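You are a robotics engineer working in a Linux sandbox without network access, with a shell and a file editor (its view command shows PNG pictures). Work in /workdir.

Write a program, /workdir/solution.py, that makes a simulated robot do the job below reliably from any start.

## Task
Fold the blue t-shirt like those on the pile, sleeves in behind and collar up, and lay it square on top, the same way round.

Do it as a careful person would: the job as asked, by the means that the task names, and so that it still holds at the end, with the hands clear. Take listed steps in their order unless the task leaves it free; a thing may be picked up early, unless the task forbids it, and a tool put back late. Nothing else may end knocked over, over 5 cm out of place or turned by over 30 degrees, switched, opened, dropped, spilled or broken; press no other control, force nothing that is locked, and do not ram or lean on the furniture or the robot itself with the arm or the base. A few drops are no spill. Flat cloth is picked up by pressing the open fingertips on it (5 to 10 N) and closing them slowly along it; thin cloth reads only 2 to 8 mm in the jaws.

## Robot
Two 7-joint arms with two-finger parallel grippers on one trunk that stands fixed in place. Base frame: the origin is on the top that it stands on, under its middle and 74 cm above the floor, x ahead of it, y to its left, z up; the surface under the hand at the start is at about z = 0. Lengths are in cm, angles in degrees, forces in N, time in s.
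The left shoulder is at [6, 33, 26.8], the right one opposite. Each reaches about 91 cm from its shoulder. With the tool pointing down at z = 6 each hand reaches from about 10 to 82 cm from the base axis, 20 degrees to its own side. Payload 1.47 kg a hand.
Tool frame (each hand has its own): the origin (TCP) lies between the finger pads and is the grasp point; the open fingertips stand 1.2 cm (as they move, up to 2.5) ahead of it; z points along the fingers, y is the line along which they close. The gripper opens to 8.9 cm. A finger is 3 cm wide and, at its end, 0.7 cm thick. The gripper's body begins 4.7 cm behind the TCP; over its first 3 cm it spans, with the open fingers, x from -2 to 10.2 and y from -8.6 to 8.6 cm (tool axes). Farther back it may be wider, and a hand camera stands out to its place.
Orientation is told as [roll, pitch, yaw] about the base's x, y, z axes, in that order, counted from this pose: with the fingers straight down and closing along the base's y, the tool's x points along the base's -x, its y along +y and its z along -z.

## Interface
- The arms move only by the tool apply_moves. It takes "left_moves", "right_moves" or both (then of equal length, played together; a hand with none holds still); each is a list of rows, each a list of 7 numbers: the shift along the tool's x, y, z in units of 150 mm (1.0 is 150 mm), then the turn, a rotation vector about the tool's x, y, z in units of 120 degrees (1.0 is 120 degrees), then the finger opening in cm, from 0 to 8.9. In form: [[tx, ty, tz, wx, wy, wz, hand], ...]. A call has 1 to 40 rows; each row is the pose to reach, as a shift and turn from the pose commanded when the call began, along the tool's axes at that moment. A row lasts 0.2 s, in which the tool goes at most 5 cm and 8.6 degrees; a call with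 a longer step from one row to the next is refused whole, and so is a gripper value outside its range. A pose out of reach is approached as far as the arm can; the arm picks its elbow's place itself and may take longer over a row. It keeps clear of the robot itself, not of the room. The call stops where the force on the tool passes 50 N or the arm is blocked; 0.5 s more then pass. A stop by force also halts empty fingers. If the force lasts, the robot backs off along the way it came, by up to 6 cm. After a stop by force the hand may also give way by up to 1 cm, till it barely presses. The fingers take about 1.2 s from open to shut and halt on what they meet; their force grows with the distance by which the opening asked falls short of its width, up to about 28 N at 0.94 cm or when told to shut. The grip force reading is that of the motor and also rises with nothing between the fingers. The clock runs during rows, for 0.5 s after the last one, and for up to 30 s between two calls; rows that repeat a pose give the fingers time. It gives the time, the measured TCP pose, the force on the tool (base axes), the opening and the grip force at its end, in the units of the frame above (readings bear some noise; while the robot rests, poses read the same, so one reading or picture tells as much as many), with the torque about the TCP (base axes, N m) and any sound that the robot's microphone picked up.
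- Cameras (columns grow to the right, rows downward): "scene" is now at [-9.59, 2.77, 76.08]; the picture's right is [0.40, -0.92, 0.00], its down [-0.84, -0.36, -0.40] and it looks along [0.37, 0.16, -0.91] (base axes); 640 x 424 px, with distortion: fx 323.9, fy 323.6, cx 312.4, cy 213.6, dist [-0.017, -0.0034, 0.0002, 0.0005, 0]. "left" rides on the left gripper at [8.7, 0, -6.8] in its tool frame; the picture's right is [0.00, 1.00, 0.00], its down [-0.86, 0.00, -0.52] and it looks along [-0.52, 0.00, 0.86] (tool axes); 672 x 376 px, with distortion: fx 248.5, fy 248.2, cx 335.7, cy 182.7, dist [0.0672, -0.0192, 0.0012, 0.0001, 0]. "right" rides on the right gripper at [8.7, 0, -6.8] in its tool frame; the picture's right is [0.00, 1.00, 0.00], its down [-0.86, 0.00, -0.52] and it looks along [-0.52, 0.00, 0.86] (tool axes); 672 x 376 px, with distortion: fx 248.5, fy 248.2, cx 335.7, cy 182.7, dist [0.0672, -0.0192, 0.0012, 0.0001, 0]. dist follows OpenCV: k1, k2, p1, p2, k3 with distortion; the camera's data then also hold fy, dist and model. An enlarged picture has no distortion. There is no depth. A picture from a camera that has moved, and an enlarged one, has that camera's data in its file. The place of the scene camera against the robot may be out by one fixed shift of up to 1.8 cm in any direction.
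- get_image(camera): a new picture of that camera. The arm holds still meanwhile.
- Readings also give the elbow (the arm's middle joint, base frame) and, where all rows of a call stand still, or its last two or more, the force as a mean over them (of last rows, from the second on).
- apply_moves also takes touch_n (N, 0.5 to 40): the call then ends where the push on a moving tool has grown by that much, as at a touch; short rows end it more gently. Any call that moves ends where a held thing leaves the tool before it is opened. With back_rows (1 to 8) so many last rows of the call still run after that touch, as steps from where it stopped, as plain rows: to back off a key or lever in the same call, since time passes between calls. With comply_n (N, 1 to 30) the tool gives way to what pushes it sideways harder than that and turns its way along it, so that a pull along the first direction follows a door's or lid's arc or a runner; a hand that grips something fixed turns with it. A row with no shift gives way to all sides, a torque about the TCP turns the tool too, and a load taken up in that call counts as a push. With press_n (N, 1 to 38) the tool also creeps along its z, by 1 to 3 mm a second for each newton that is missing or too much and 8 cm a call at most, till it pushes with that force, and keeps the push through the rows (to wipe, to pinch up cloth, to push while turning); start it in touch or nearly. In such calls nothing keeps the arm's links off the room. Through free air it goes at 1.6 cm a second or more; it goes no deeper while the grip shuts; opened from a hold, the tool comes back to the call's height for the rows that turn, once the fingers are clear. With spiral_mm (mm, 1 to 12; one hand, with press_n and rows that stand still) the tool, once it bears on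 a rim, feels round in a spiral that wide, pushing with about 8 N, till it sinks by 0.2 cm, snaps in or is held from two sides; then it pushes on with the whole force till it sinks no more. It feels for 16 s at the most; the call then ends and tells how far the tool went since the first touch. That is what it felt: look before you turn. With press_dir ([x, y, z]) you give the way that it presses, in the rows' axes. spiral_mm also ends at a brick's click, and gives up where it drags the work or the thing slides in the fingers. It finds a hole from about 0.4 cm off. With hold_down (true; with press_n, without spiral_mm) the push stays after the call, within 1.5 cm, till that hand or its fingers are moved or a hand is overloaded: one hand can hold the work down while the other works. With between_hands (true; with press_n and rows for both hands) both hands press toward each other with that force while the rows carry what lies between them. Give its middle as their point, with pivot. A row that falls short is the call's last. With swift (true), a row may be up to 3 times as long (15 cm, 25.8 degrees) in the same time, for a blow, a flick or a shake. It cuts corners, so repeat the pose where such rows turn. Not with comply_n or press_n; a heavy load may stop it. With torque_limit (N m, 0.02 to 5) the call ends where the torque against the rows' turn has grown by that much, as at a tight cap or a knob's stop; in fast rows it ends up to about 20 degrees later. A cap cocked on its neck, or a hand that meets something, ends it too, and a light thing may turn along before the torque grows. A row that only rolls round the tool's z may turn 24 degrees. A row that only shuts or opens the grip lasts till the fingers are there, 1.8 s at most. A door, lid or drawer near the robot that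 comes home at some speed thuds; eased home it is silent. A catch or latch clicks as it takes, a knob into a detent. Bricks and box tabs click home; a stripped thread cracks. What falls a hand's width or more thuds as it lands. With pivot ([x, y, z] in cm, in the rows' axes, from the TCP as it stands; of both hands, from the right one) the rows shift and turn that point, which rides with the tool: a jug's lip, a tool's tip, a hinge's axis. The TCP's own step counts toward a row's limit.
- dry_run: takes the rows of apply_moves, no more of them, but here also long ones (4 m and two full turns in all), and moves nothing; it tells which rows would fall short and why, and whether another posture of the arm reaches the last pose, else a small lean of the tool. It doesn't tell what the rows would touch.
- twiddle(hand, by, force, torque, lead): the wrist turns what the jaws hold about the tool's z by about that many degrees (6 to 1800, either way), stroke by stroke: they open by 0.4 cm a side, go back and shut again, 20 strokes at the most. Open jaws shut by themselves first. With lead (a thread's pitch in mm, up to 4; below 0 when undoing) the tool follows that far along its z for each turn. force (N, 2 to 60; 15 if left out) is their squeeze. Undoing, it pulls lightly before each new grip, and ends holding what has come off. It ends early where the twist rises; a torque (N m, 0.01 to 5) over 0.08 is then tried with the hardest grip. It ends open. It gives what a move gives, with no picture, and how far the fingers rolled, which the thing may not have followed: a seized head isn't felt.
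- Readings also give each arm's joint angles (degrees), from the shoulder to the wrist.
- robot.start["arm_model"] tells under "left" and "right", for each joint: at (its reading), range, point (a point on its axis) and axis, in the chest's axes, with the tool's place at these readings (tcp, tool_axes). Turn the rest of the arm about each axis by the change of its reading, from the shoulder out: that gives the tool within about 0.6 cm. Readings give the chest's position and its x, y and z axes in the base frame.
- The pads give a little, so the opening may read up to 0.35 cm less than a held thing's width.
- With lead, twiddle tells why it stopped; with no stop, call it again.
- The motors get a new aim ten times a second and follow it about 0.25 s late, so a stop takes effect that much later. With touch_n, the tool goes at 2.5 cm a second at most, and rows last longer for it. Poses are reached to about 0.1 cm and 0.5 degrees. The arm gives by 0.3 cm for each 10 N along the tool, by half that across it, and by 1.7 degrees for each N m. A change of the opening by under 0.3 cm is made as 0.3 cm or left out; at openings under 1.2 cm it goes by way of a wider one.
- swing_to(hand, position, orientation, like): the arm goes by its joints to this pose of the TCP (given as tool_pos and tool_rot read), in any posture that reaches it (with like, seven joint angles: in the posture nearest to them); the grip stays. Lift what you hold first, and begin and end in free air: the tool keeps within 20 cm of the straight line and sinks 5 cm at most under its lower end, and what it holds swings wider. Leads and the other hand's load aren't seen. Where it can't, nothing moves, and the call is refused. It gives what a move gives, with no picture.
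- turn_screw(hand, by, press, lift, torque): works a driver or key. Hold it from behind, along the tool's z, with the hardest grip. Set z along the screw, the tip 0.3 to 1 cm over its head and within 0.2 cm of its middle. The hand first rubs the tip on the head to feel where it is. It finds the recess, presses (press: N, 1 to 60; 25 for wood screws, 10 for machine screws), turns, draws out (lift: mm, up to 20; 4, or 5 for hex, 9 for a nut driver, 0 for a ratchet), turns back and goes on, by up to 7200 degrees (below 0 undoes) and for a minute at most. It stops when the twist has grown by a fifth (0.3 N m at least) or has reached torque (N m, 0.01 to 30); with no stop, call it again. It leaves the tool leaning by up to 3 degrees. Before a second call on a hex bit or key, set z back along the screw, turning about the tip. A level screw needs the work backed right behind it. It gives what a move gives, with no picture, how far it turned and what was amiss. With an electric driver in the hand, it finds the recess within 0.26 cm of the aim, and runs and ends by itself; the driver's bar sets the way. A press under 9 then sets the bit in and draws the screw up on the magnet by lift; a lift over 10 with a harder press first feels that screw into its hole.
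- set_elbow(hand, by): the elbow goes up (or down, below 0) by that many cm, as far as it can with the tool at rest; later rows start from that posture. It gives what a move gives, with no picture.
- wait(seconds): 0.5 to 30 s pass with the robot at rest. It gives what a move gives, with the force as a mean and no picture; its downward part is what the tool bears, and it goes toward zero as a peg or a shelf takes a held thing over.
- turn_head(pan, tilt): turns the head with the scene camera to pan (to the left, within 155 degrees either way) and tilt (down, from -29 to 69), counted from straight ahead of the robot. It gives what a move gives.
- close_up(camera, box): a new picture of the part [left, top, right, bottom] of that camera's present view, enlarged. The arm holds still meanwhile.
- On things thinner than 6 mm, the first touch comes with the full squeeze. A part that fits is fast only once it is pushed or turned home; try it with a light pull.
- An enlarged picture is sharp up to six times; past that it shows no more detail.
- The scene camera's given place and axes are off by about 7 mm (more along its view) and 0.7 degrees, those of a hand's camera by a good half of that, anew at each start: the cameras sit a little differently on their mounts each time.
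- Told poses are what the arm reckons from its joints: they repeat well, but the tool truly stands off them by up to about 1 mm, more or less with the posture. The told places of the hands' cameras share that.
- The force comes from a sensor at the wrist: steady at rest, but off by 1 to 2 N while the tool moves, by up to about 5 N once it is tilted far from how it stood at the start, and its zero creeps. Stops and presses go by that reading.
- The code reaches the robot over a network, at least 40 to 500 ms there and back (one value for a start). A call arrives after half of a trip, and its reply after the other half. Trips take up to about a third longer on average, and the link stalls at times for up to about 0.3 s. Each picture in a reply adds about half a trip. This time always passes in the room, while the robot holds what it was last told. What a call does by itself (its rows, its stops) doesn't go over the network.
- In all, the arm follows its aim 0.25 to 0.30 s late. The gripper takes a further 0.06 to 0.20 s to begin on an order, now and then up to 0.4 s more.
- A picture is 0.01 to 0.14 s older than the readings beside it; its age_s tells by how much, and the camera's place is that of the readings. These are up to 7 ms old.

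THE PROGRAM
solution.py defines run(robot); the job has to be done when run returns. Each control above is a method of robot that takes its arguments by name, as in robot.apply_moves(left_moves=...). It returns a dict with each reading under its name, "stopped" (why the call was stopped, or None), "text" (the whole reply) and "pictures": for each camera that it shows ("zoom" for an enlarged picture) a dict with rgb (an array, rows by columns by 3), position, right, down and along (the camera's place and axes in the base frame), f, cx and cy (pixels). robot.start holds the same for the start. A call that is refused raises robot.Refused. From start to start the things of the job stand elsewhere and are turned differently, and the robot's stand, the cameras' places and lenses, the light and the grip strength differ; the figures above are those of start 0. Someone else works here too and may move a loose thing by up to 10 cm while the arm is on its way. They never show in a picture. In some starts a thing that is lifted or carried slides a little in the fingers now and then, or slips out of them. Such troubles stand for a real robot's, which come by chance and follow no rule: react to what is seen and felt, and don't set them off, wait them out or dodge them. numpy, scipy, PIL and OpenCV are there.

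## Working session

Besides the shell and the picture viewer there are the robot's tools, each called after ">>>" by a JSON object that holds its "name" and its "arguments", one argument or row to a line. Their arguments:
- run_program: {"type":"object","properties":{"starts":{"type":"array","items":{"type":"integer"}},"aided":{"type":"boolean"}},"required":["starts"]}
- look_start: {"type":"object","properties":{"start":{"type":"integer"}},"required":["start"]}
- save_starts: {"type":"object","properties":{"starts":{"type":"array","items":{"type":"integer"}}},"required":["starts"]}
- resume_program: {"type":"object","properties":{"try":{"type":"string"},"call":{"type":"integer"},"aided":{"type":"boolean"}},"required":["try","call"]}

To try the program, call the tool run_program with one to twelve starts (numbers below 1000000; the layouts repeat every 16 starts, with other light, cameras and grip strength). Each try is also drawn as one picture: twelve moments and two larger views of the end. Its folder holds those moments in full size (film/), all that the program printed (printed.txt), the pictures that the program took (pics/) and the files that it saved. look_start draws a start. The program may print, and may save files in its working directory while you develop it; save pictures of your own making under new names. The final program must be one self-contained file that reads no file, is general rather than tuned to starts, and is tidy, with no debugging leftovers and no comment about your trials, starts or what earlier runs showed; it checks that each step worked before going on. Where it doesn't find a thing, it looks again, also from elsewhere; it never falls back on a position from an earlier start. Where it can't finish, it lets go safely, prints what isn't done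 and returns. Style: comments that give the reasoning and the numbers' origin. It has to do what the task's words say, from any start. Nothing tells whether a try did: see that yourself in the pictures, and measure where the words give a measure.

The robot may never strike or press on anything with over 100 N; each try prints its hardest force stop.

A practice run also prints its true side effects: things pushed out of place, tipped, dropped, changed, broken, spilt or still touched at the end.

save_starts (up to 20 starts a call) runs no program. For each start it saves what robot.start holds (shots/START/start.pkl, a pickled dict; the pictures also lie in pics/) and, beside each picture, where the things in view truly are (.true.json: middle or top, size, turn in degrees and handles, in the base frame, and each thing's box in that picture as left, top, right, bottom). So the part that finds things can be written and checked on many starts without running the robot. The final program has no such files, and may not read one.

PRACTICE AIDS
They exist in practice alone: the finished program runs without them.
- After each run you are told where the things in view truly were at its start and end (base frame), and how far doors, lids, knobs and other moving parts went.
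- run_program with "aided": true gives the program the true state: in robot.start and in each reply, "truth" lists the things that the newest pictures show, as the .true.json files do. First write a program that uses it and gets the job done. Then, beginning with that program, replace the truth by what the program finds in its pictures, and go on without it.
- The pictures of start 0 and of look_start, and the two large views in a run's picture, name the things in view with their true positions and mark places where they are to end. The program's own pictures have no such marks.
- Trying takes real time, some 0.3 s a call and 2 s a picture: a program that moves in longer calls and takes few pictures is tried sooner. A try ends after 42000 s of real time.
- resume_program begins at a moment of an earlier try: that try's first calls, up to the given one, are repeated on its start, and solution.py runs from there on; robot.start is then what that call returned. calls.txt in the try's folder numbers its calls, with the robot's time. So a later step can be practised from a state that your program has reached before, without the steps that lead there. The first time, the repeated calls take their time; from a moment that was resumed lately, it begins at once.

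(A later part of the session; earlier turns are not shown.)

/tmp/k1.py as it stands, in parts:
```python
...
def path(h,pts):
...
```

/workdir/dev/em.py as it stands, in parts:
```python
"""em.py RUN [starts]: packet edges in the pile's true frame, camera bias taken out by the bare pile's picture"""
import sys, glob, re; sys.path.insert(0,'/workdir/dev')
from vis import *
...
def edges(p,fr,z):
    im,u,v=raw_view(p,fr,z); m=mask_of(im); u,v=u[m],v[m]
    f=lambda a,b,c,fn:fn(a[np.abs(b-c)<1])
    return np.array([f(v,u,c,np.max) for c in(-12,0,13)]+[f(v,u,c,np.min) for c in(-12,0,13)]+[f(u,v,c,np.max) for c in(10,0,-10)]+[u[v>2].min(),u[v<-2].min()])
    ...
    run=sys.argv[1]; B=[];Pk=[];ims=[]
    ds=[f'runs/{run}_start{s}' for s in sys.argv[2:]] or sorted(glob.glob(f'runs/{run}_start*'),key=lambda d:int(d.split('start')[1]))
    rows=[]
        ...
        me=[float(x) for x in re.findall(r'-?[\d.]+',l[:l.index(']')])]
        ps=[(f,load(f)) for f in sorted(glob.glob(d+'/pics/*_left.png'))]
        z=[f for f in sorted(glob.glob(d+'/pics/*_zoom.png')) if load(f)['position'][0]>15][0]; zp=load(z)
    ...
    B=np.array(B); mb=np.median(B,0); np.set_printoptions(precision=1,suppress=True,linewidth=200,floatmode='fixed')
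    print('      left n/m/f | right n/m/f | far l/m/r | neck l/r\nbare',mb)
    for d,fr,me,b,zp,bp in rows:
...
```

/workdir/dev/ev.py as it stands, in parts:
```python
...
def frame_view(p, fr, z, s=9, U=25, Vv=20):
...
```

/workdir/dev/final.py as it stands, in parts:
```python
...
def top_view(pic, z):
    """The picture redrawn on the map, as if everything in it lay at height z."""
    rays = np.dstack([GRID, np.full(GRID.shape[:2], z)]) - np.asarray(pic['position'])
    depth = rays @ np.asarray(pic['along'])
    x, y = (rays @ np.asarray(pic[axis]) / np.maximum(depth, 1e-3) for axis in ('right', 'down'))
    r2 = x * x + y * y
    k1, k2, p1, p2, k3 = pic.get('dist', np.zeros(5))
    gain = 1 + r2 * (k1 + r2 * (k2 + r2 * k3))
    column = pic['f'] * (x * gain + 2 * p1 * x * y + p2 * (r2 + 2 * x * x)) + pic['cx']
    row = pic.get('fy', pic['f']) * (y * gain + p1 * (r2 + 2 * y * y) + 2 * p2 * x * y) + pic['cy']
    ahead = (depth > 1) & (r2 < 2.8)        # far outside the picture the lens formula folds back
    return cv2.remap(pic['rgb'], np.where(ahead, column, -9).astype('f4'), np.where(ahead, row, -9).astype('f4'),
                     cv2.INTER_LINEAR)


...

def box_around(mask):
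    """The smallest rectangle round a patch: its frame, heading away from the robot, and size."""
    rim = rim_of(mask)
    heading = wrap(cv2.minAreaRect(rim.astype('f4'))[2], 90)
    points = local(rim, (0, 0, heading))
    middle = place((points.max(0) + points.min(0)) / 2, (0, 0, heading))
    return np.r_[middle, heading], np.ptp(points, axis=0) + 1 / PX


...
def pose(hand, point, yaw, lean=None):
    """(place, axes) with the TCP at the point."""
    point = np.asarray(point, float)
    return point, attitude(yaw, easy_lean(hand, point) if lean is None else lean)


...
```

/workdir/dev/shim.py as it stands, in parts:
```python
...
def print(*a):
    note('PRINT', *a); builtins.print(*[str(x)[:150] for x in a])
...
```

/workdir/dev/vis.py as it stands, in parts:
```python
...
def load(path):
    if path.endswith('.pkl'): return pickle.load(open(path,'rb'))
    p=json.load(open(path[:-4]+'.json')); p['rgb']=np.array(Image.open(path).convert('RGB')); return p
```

View /workdir/runs/029_start96/film.png

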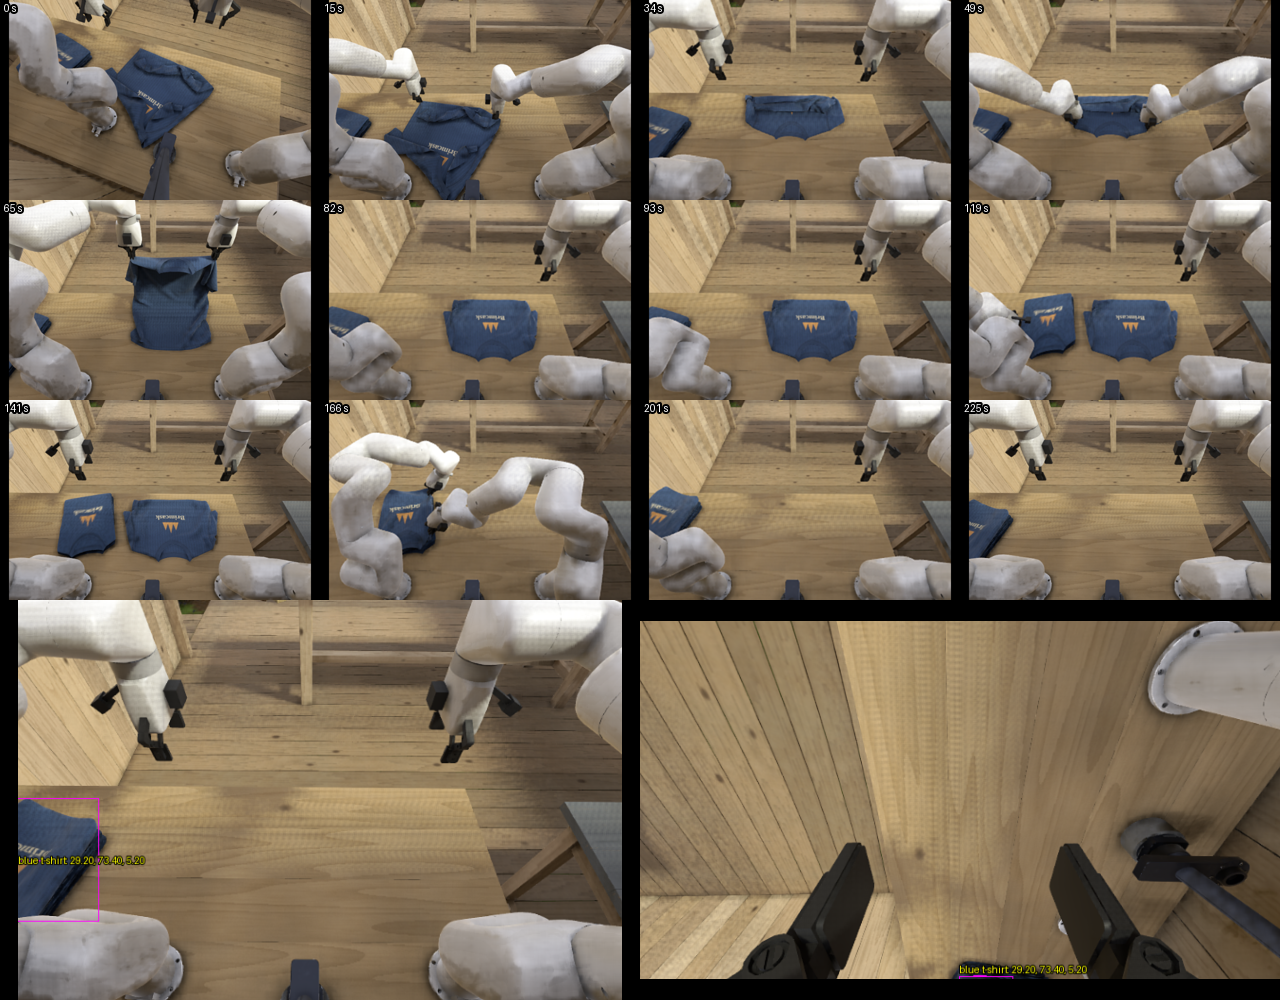

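```bash
cd /workdir; cat > dev/eu.py <<'EOF'
"""eu.py RUN [starts]: unaided runs. Packet edges in the pile's frame, the frame taken from the bare pile's picture from the same camera pose.
/tmp/m.png = packets just laid; /tmp/e.png = after the pile was put back."""
import sys, glob; sys.path.insert(0,'/workdir/dev')
from vis import *
from em import edges
from ev import frame_view
ns={}; exec(open('/workdir/dev/final.py').read(),ns)
def box(p,z):
    blue=ns['blue_in'](p,z); c=np.array(p['position'][:2])
    f=ns['patches'](blue&(ns['GRID'][...,1]>c[1]-36),neck=1.0); f.sort(key=lambda m:np.linalg.norm(ns['GRID'][m].mean(0)-c))
    return ns['box_around'](f[0])[0]
def centred(p,z):
    fr=box(p,z); fr[:2]-=0.45*ns['unit'](fr[2])
    for _ in range(2):
        b=edges(p,fr,z-0.3); dv=np.mean(b[:6]); du=(np.mean(b[6:9])-17.7+np.mean(b[9:])+17.4)/2
        fr[:2]=ns['place']((du,dv),fr)
    return fr,b
run=sys.argv[1]
ds=[f'runs/{run}_start{s}' for s in sys.argv[2:]] or sorted(glob.glob(f'runs/{run}_start*'),key=lambda d:int(d.split('start')[1]))
np.set_printoptions(precision=1,suppress=True,linewidth=200,floatmode='fixed'); A=[];E=[];Pk=[];B=[]
print('      left n/m/f | right n/m/f | far l/m/r | neck l/r')
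for d in ds:
    n=d.split('start')[1]
    try:
        last=sorted(glob.glob(d+'/pics/*_scene.png'))[-1]
        ps=[(f,load(f)) for f in sorted(glob.glob(d+'/pics/*_left.png')) if '/000_' not in f]; ps=[(f,p) for f,p in ps if p['position'][2]>48]
        after=[p for f,p in ps if f>last]; pk=after[0]
        bare=[p for f,p in ps if f<last and np.dot(p['right'],pk['right'])>.9][-1]
        fr,b=centred(bare,3.5); e=edges(pk,fr,5.5); Pk.append(e); B.append(b)
        home=box(ps[0][1],3.5); end=box(after[-1],5.5); e2=edges(after[-1],end,5.5)
        W=e[:3].mean()-e[3:6].mean(); L=e[6:9].mean()-e[9:].mean()
        W2=e2[:3].mean()-e2[3:6].mean(); L2=e2[6:9].mean()-e2[9:].mean()
        over=max(np.abs(e[:6]).max()-14.3,np.abs(e[6:]).max()-18.6); short=max(14.3-np.abs(e[:6]).min(),18.6-np.abs(e[6:]).min())
        print(n,e,'LxW %.1f x %.1f over %.1f short %.1f | end %.1f x %.1f'%(L,W,over,short,L2,W2))
        for lst,im in ((A,frame_view(pk,fr,5.5)),(E,frame_view(after[-1],end,5.5))):
            cv2.putText(im,n,(5,18),0,.6,(255,255,255),2); lst.append(im)
    except Exception as x: print(n,'no packet',repr(x))
print('mean',np.mean(Pk,0),'\nsd  ',np.std(Pk,0),'\nbare',np.mean(B,0))
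for lst,name in ((A,'m'),(E,'e')):
    while len(lst)%4: lst.append(lst[0]*0)
    Image.fromarray(np.vstack([np.hstack(lst[i:i+4]) for i in range(0,len(lst),4)])).save(f'/tmp/{name}.png')
EOF
rm -f /tmp/m.png /tmp/e.png; python3 dev/eu.py 029; cat runs/029_*/printed.txt | sort | uniq -c
```

```text
      left n/m/f | right n/m/f | far l/m/r | neck l/r
96 [ 14.1  13.5  12.6 -13.6 -13.7 -13.9  18.5  18.1  18.2 -17.2 -16.8] LxW 35.2 x 27.1 over -0.1 short 1.8 | end 35.3 x 27.1
97 [ 13.6  13.9  16.1 -13.9 -13.8 -13.9  16.8  17.7  17.8 -18.4 -18.3] LxW 35.8 x 28.4 over 1.8 short 1.8 | end 35.9 x 28.4
98 [ 14.2  14.5  16.2 -14.6 -14.3 -14.2  19.2  20.5  19.3 -18.4 -18.5] LxW 38.1 x 29.3 over 1.9 short 0.2 | end 37.6 x 29.0
99 [ 13.6  13.6  13.4 -14.1 -14.1 -14.1  18.4  18.2  18.8 -17.3 -16.7] LxW 35.5 x 27.6 over 0.2 short 1.9 | end 35.6 x 27.6
100 [ 13.5  14.2  13.9 -14.2 -14.2 -14.2  18.1  18.9  18.9 -18.1 -18.1] LxW 36.7 x 28.0 over 0.3 short 0.8 | end 36.8 x 28.0
101 [ 13.5  13.1  12.6 -13.8 -13.8 -14.2  18.8  18.4  18.7 -17.7 -17.2] LxW 36.1 x 27.0 over 0.2 short 1.7 | end 36.1 x 27.0
102 [ 13.7  13.1  12.7 -13.8 -14.2 -14.3  18.6  18.1  17.7 -17.8 -17.4] LxW 35.7 x 27.3 over 0.0 short 1.6 | end 35.8 x 27.0
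103 [ 14.5  14.5  13.9 -13.9 -13.7 -13.9  18.9  18.6  18.8 -17.9 -17.9] LxW 36.7 x 28.2 over 0.3 short 0.7 | end 36.6 x 28.2
104 [ 14.3  14.2  13.3 -14.6 -14.3 -14.6  19.5  18.4  18.2 -18.4 -18.4] LxW 37.1 x 28.4 over 0.9 short 1.0 | end 36.5 x 28.4
105 [ 14.9  14.7  13.6 -13.6 -13.4 -13.8  18.1  17.6  17.6 -18.3 -18.2] LxW 36.0 x 28.0 over 0.6 short 1.0 | end 36.0 x 28.0
106 [ 13.8  13.4  13.1 -14.5 -14.1 -13.9  19.5  18.7  18.3 -17.9 -17.5] LxW 36.6 x 27.6 over 0.9 short 1.2 | end 36.6 x 27.5
107 [ 15.1  14.7  14.3 -14.3 -14.1 -14.1  19.7  18.8  18.4 -17.7 -18.2] LxW 36.9 x 28.8 over 1.1 short 0.9 | end 36.8 x 29.0
mean [ 14.1  13.9  13.8 -14.1 -14.0 -14.1  18.7  18.5  18.4 -17.9 -17.8] 
sd   [0.5 0.6 1.2 0.3 0.3 0.2 0.8 0.7 0.5 0.4 0.6] 
bare [ 14.1  13.7  13.3 -13.8 -13.7 -13.5  17.7  17.8  17.4 -17.4 -17.3]
     12 The shirt lies folded on the pile.
```

View /tmp/m.png

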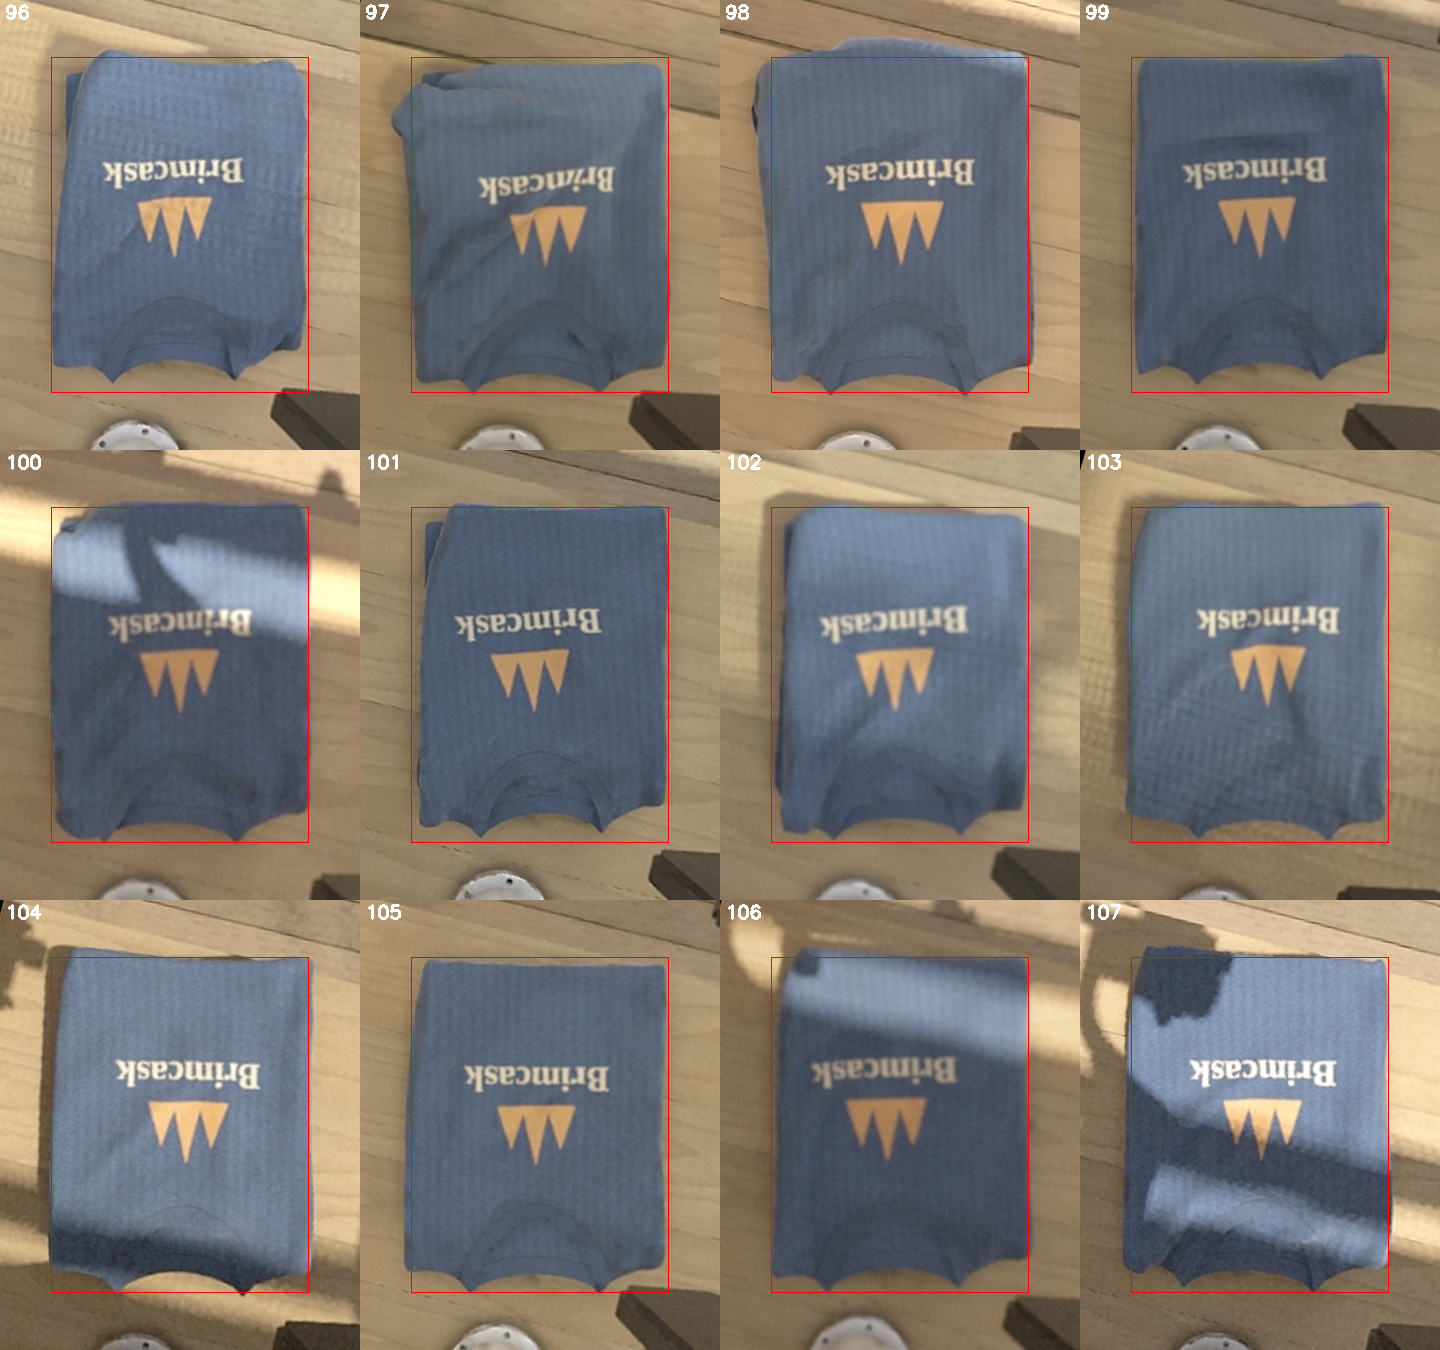

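View /tmp/e.png

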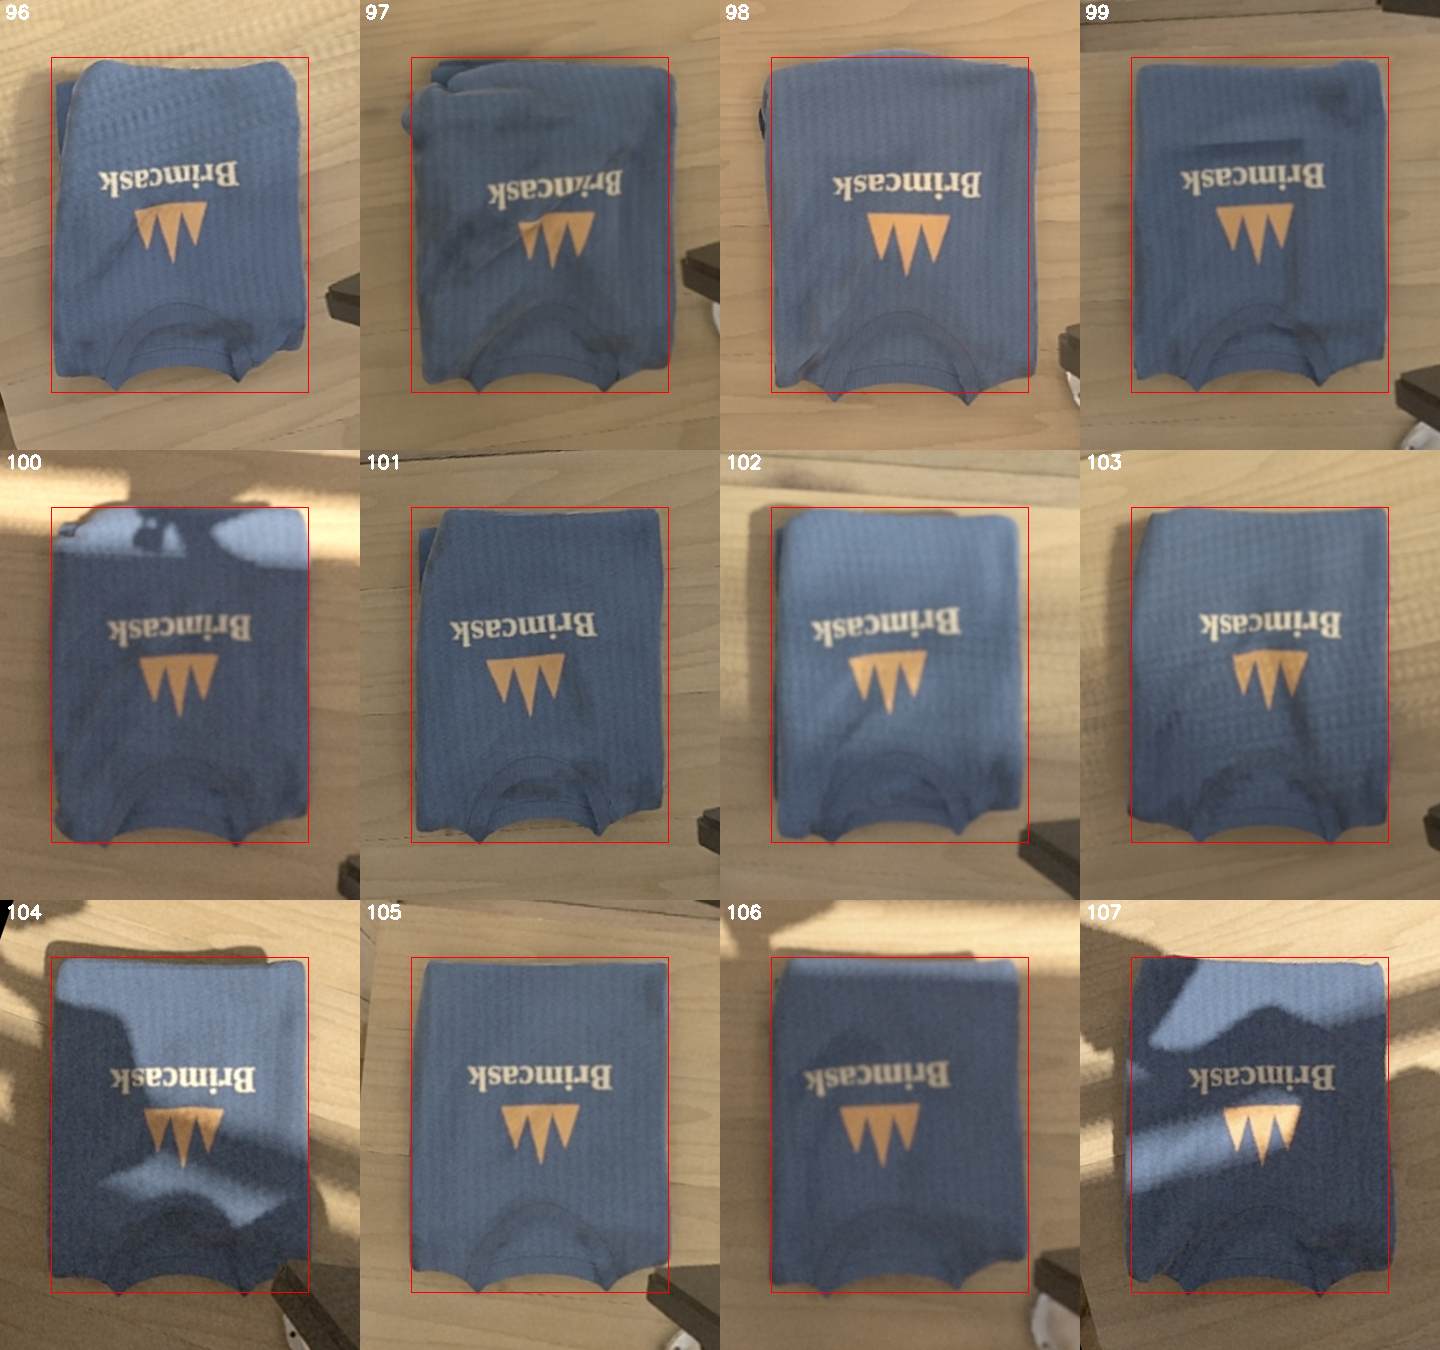

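```bash
cd /workdir; cp dev/final.py dev/final_029.py; cat dev/hs.py; rm -f /tmp/m.png; python3 dev/hs.py 029_start96:2 029_start97:2 029_start98:2 029_start99:2 029_start100:2 029_start101:2 029_start102:2 029_start103:2 029_start104:2 029_start105:2 029_start106:2 029_start107:2
```

```text
"""hs.py DIR:i,j,k ... : orthos of the i-th surveys"""
import sys,glob; sys.path.insert(0,'/workdir/dev')
from vis import *
ims=[]
for a in sys.argv[1:]:
    d,idx=a.split(':'); st=d; d=f'runs/{d}/pics/'
    rs=[g for g in sorted(glob.glob(d+'*_right.png')) if abs(load(g)["position"][2]-42.8)<1 and '/000_' not in g]
    for i in map(int,idx.split(',')):
        if i>=len(rs): continue
        f=rs[i]; n=int(f.split('/')[-1][:3]); l=load(d+'%03d_left.png'%(n-1)); r=load(f)
        a=ortho(l,0.8,10,62,-46,28,5); b=ortho(r,0.8,10,62,-46,28,5); b[:,:140]=a[:,:140]
        im=grid((255*(b/255.)**0.7).astype('u1'),10,62,-46,28,5); cv2.putText(im,st[-2:]+':%d'%i,(30,30),0,.6,(255,255,255),2); ims.append(im)
while len(ims)%4: ims.append(ims[0]*0)
Image.fromarray(np.vstack([np.hstack(ims[i:i+4]) for i in range(0,len(ims),4)])).save('/tmp/m.png')
```

View /tmp/m.png

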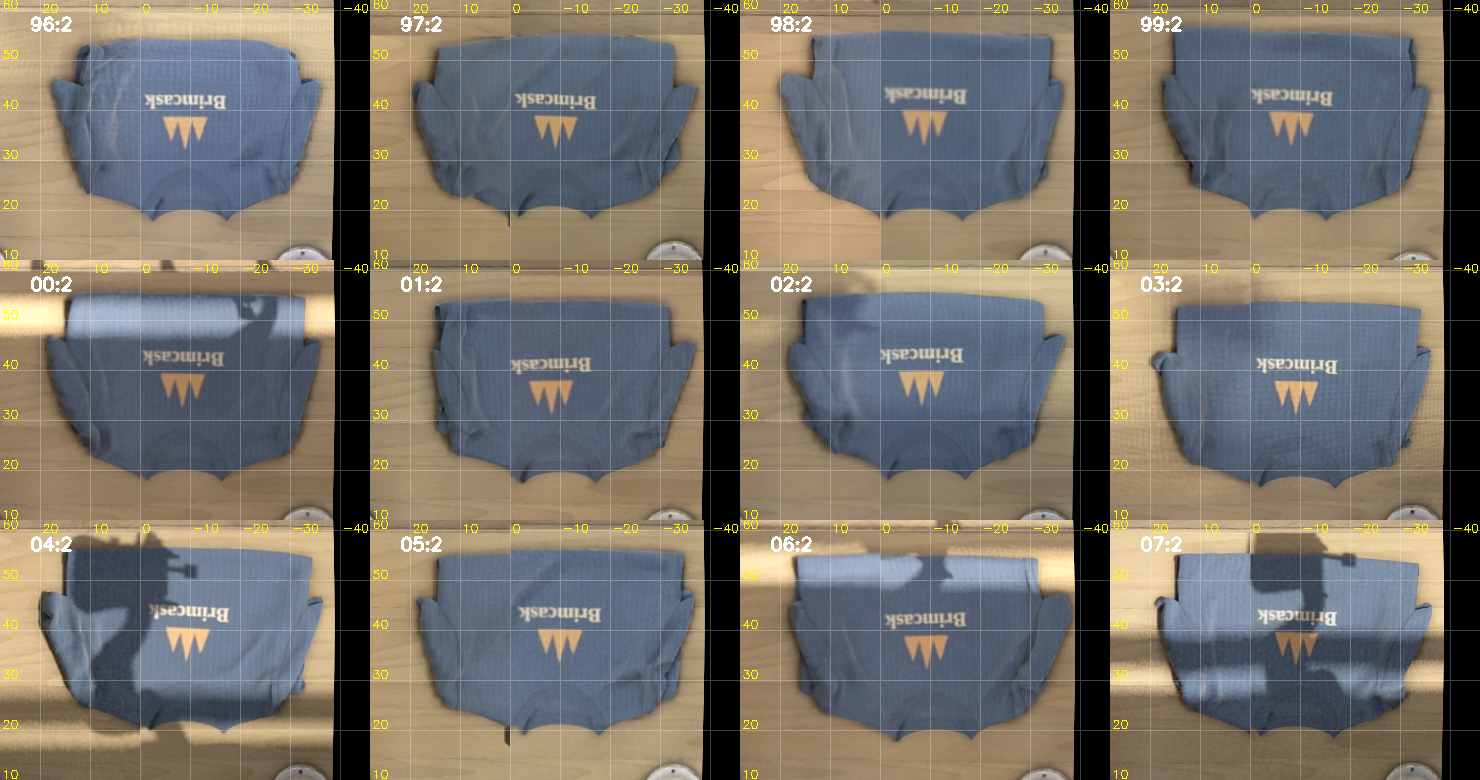

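```bash
cd /workdir; ls runs/029_start97/film runs/029_start98/film | tr '\n' ' '; grep -n "get_image" runs/029_start97/calls.txt | tail -8 | tr '\n' ';'; rm -f /tmp/m.png; python3 - <<'EOF'
import sys,glob; sys.path.insert(0,'dev')
from vis import *
rows=[]
for s in (97,98):
    d=f'runs/029_start{s}'; last=sorted(glob.glob(d+'/pics/*_scene.png'))[-1]
    fs=[f for f in sorted(glob.glob(d+'/pics/*_left.png')) if f>last]
    ims=[]
    for f in fs[:3]:
        im=np.array(Image.open(f).convert('RGB'))[20:320,200:480]; ims.append(cv2.resize((255*(im/255.)**0.65).astype('u1'),None,fx=1.8,fy=1.8,interpolation=cv2.INTER_CUBIC))
    rows.append(np.hstack(ims))
Image.fromarray(np.vstack(rows)).save('/tmp/m.png')
EOF
```

```text
runs/029_start97/film: 00_0s.png 01_14s.png 02_37s.png 03_48s.png 04_73s.png 05_84s.png 06_115s.png 07_145s.png 08_156s.png 09_177s.png 10_213s.png 11_238s.png  runs/029_start98/film: 00_0s.png 01_13s.png 02_33s.png 03_51s.png 04_65s.png 05_83s.png 06_93s.png 07_119s.png 08_138s.png 09_156s.png 10_186s.png 11_214s.png 55:55 147.3 s get_image;56:56 148.0 s get_image;57:57 148.8 s get_image;60:60 155.6 s get_image;64:64 166.7 s get_image;72:72 192.3 s get_image;80:80 213.9 s get_image;88:88 232.4 s get_image;
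```

View /tmp/m.png

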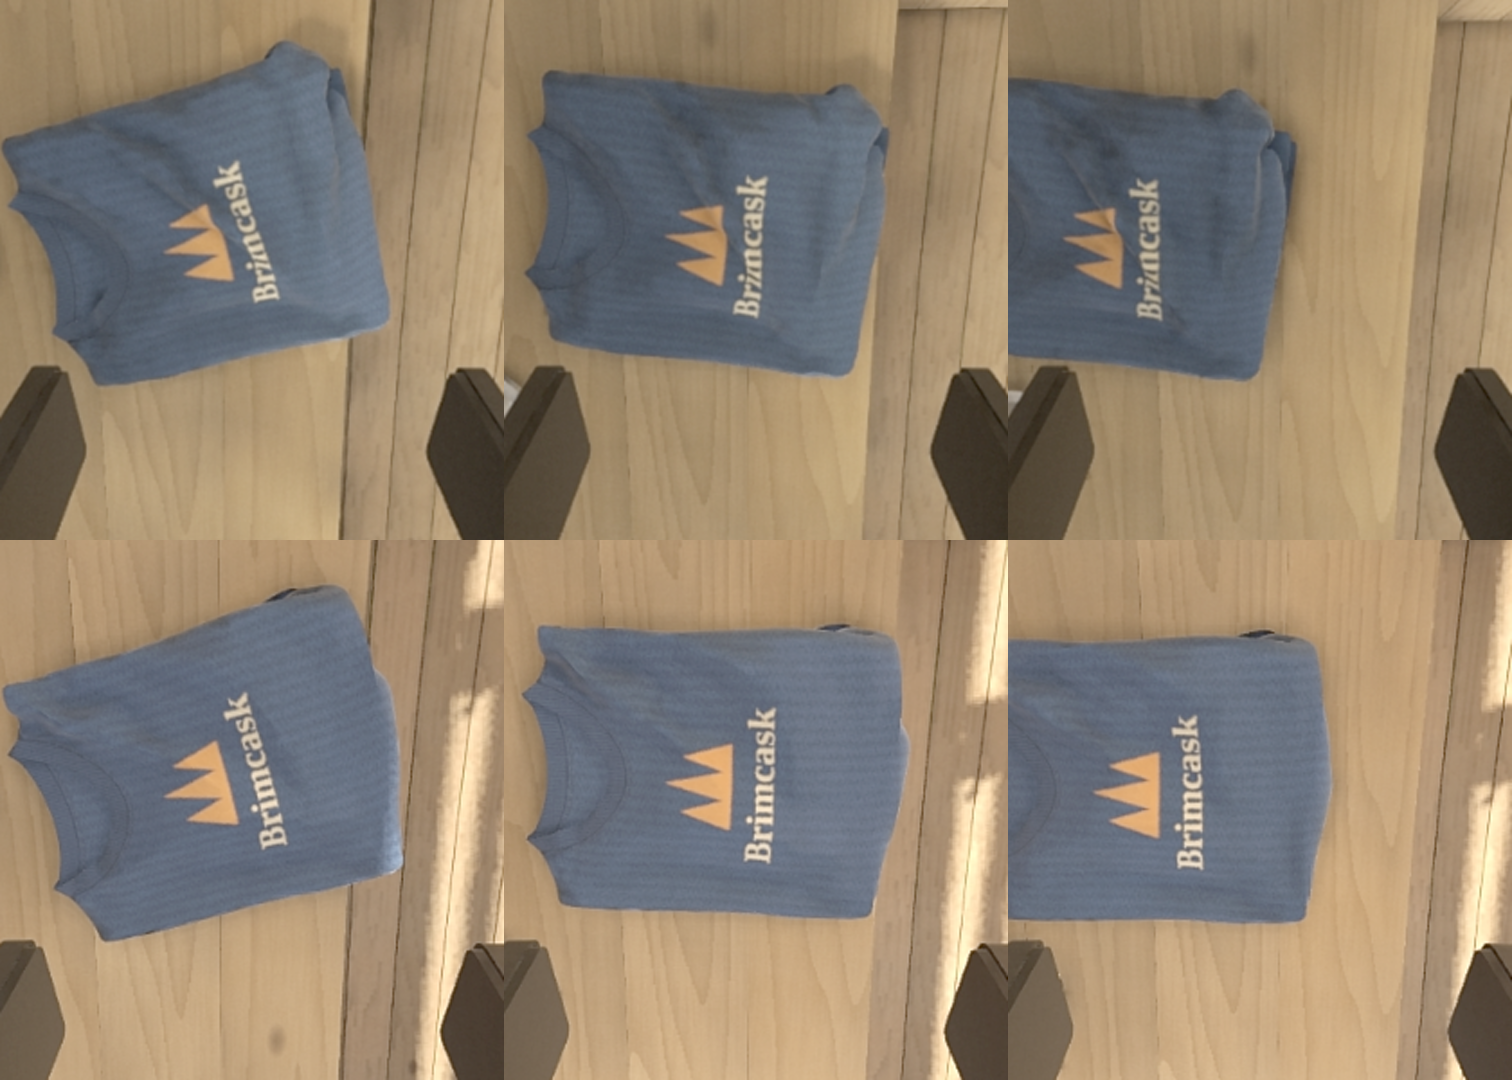

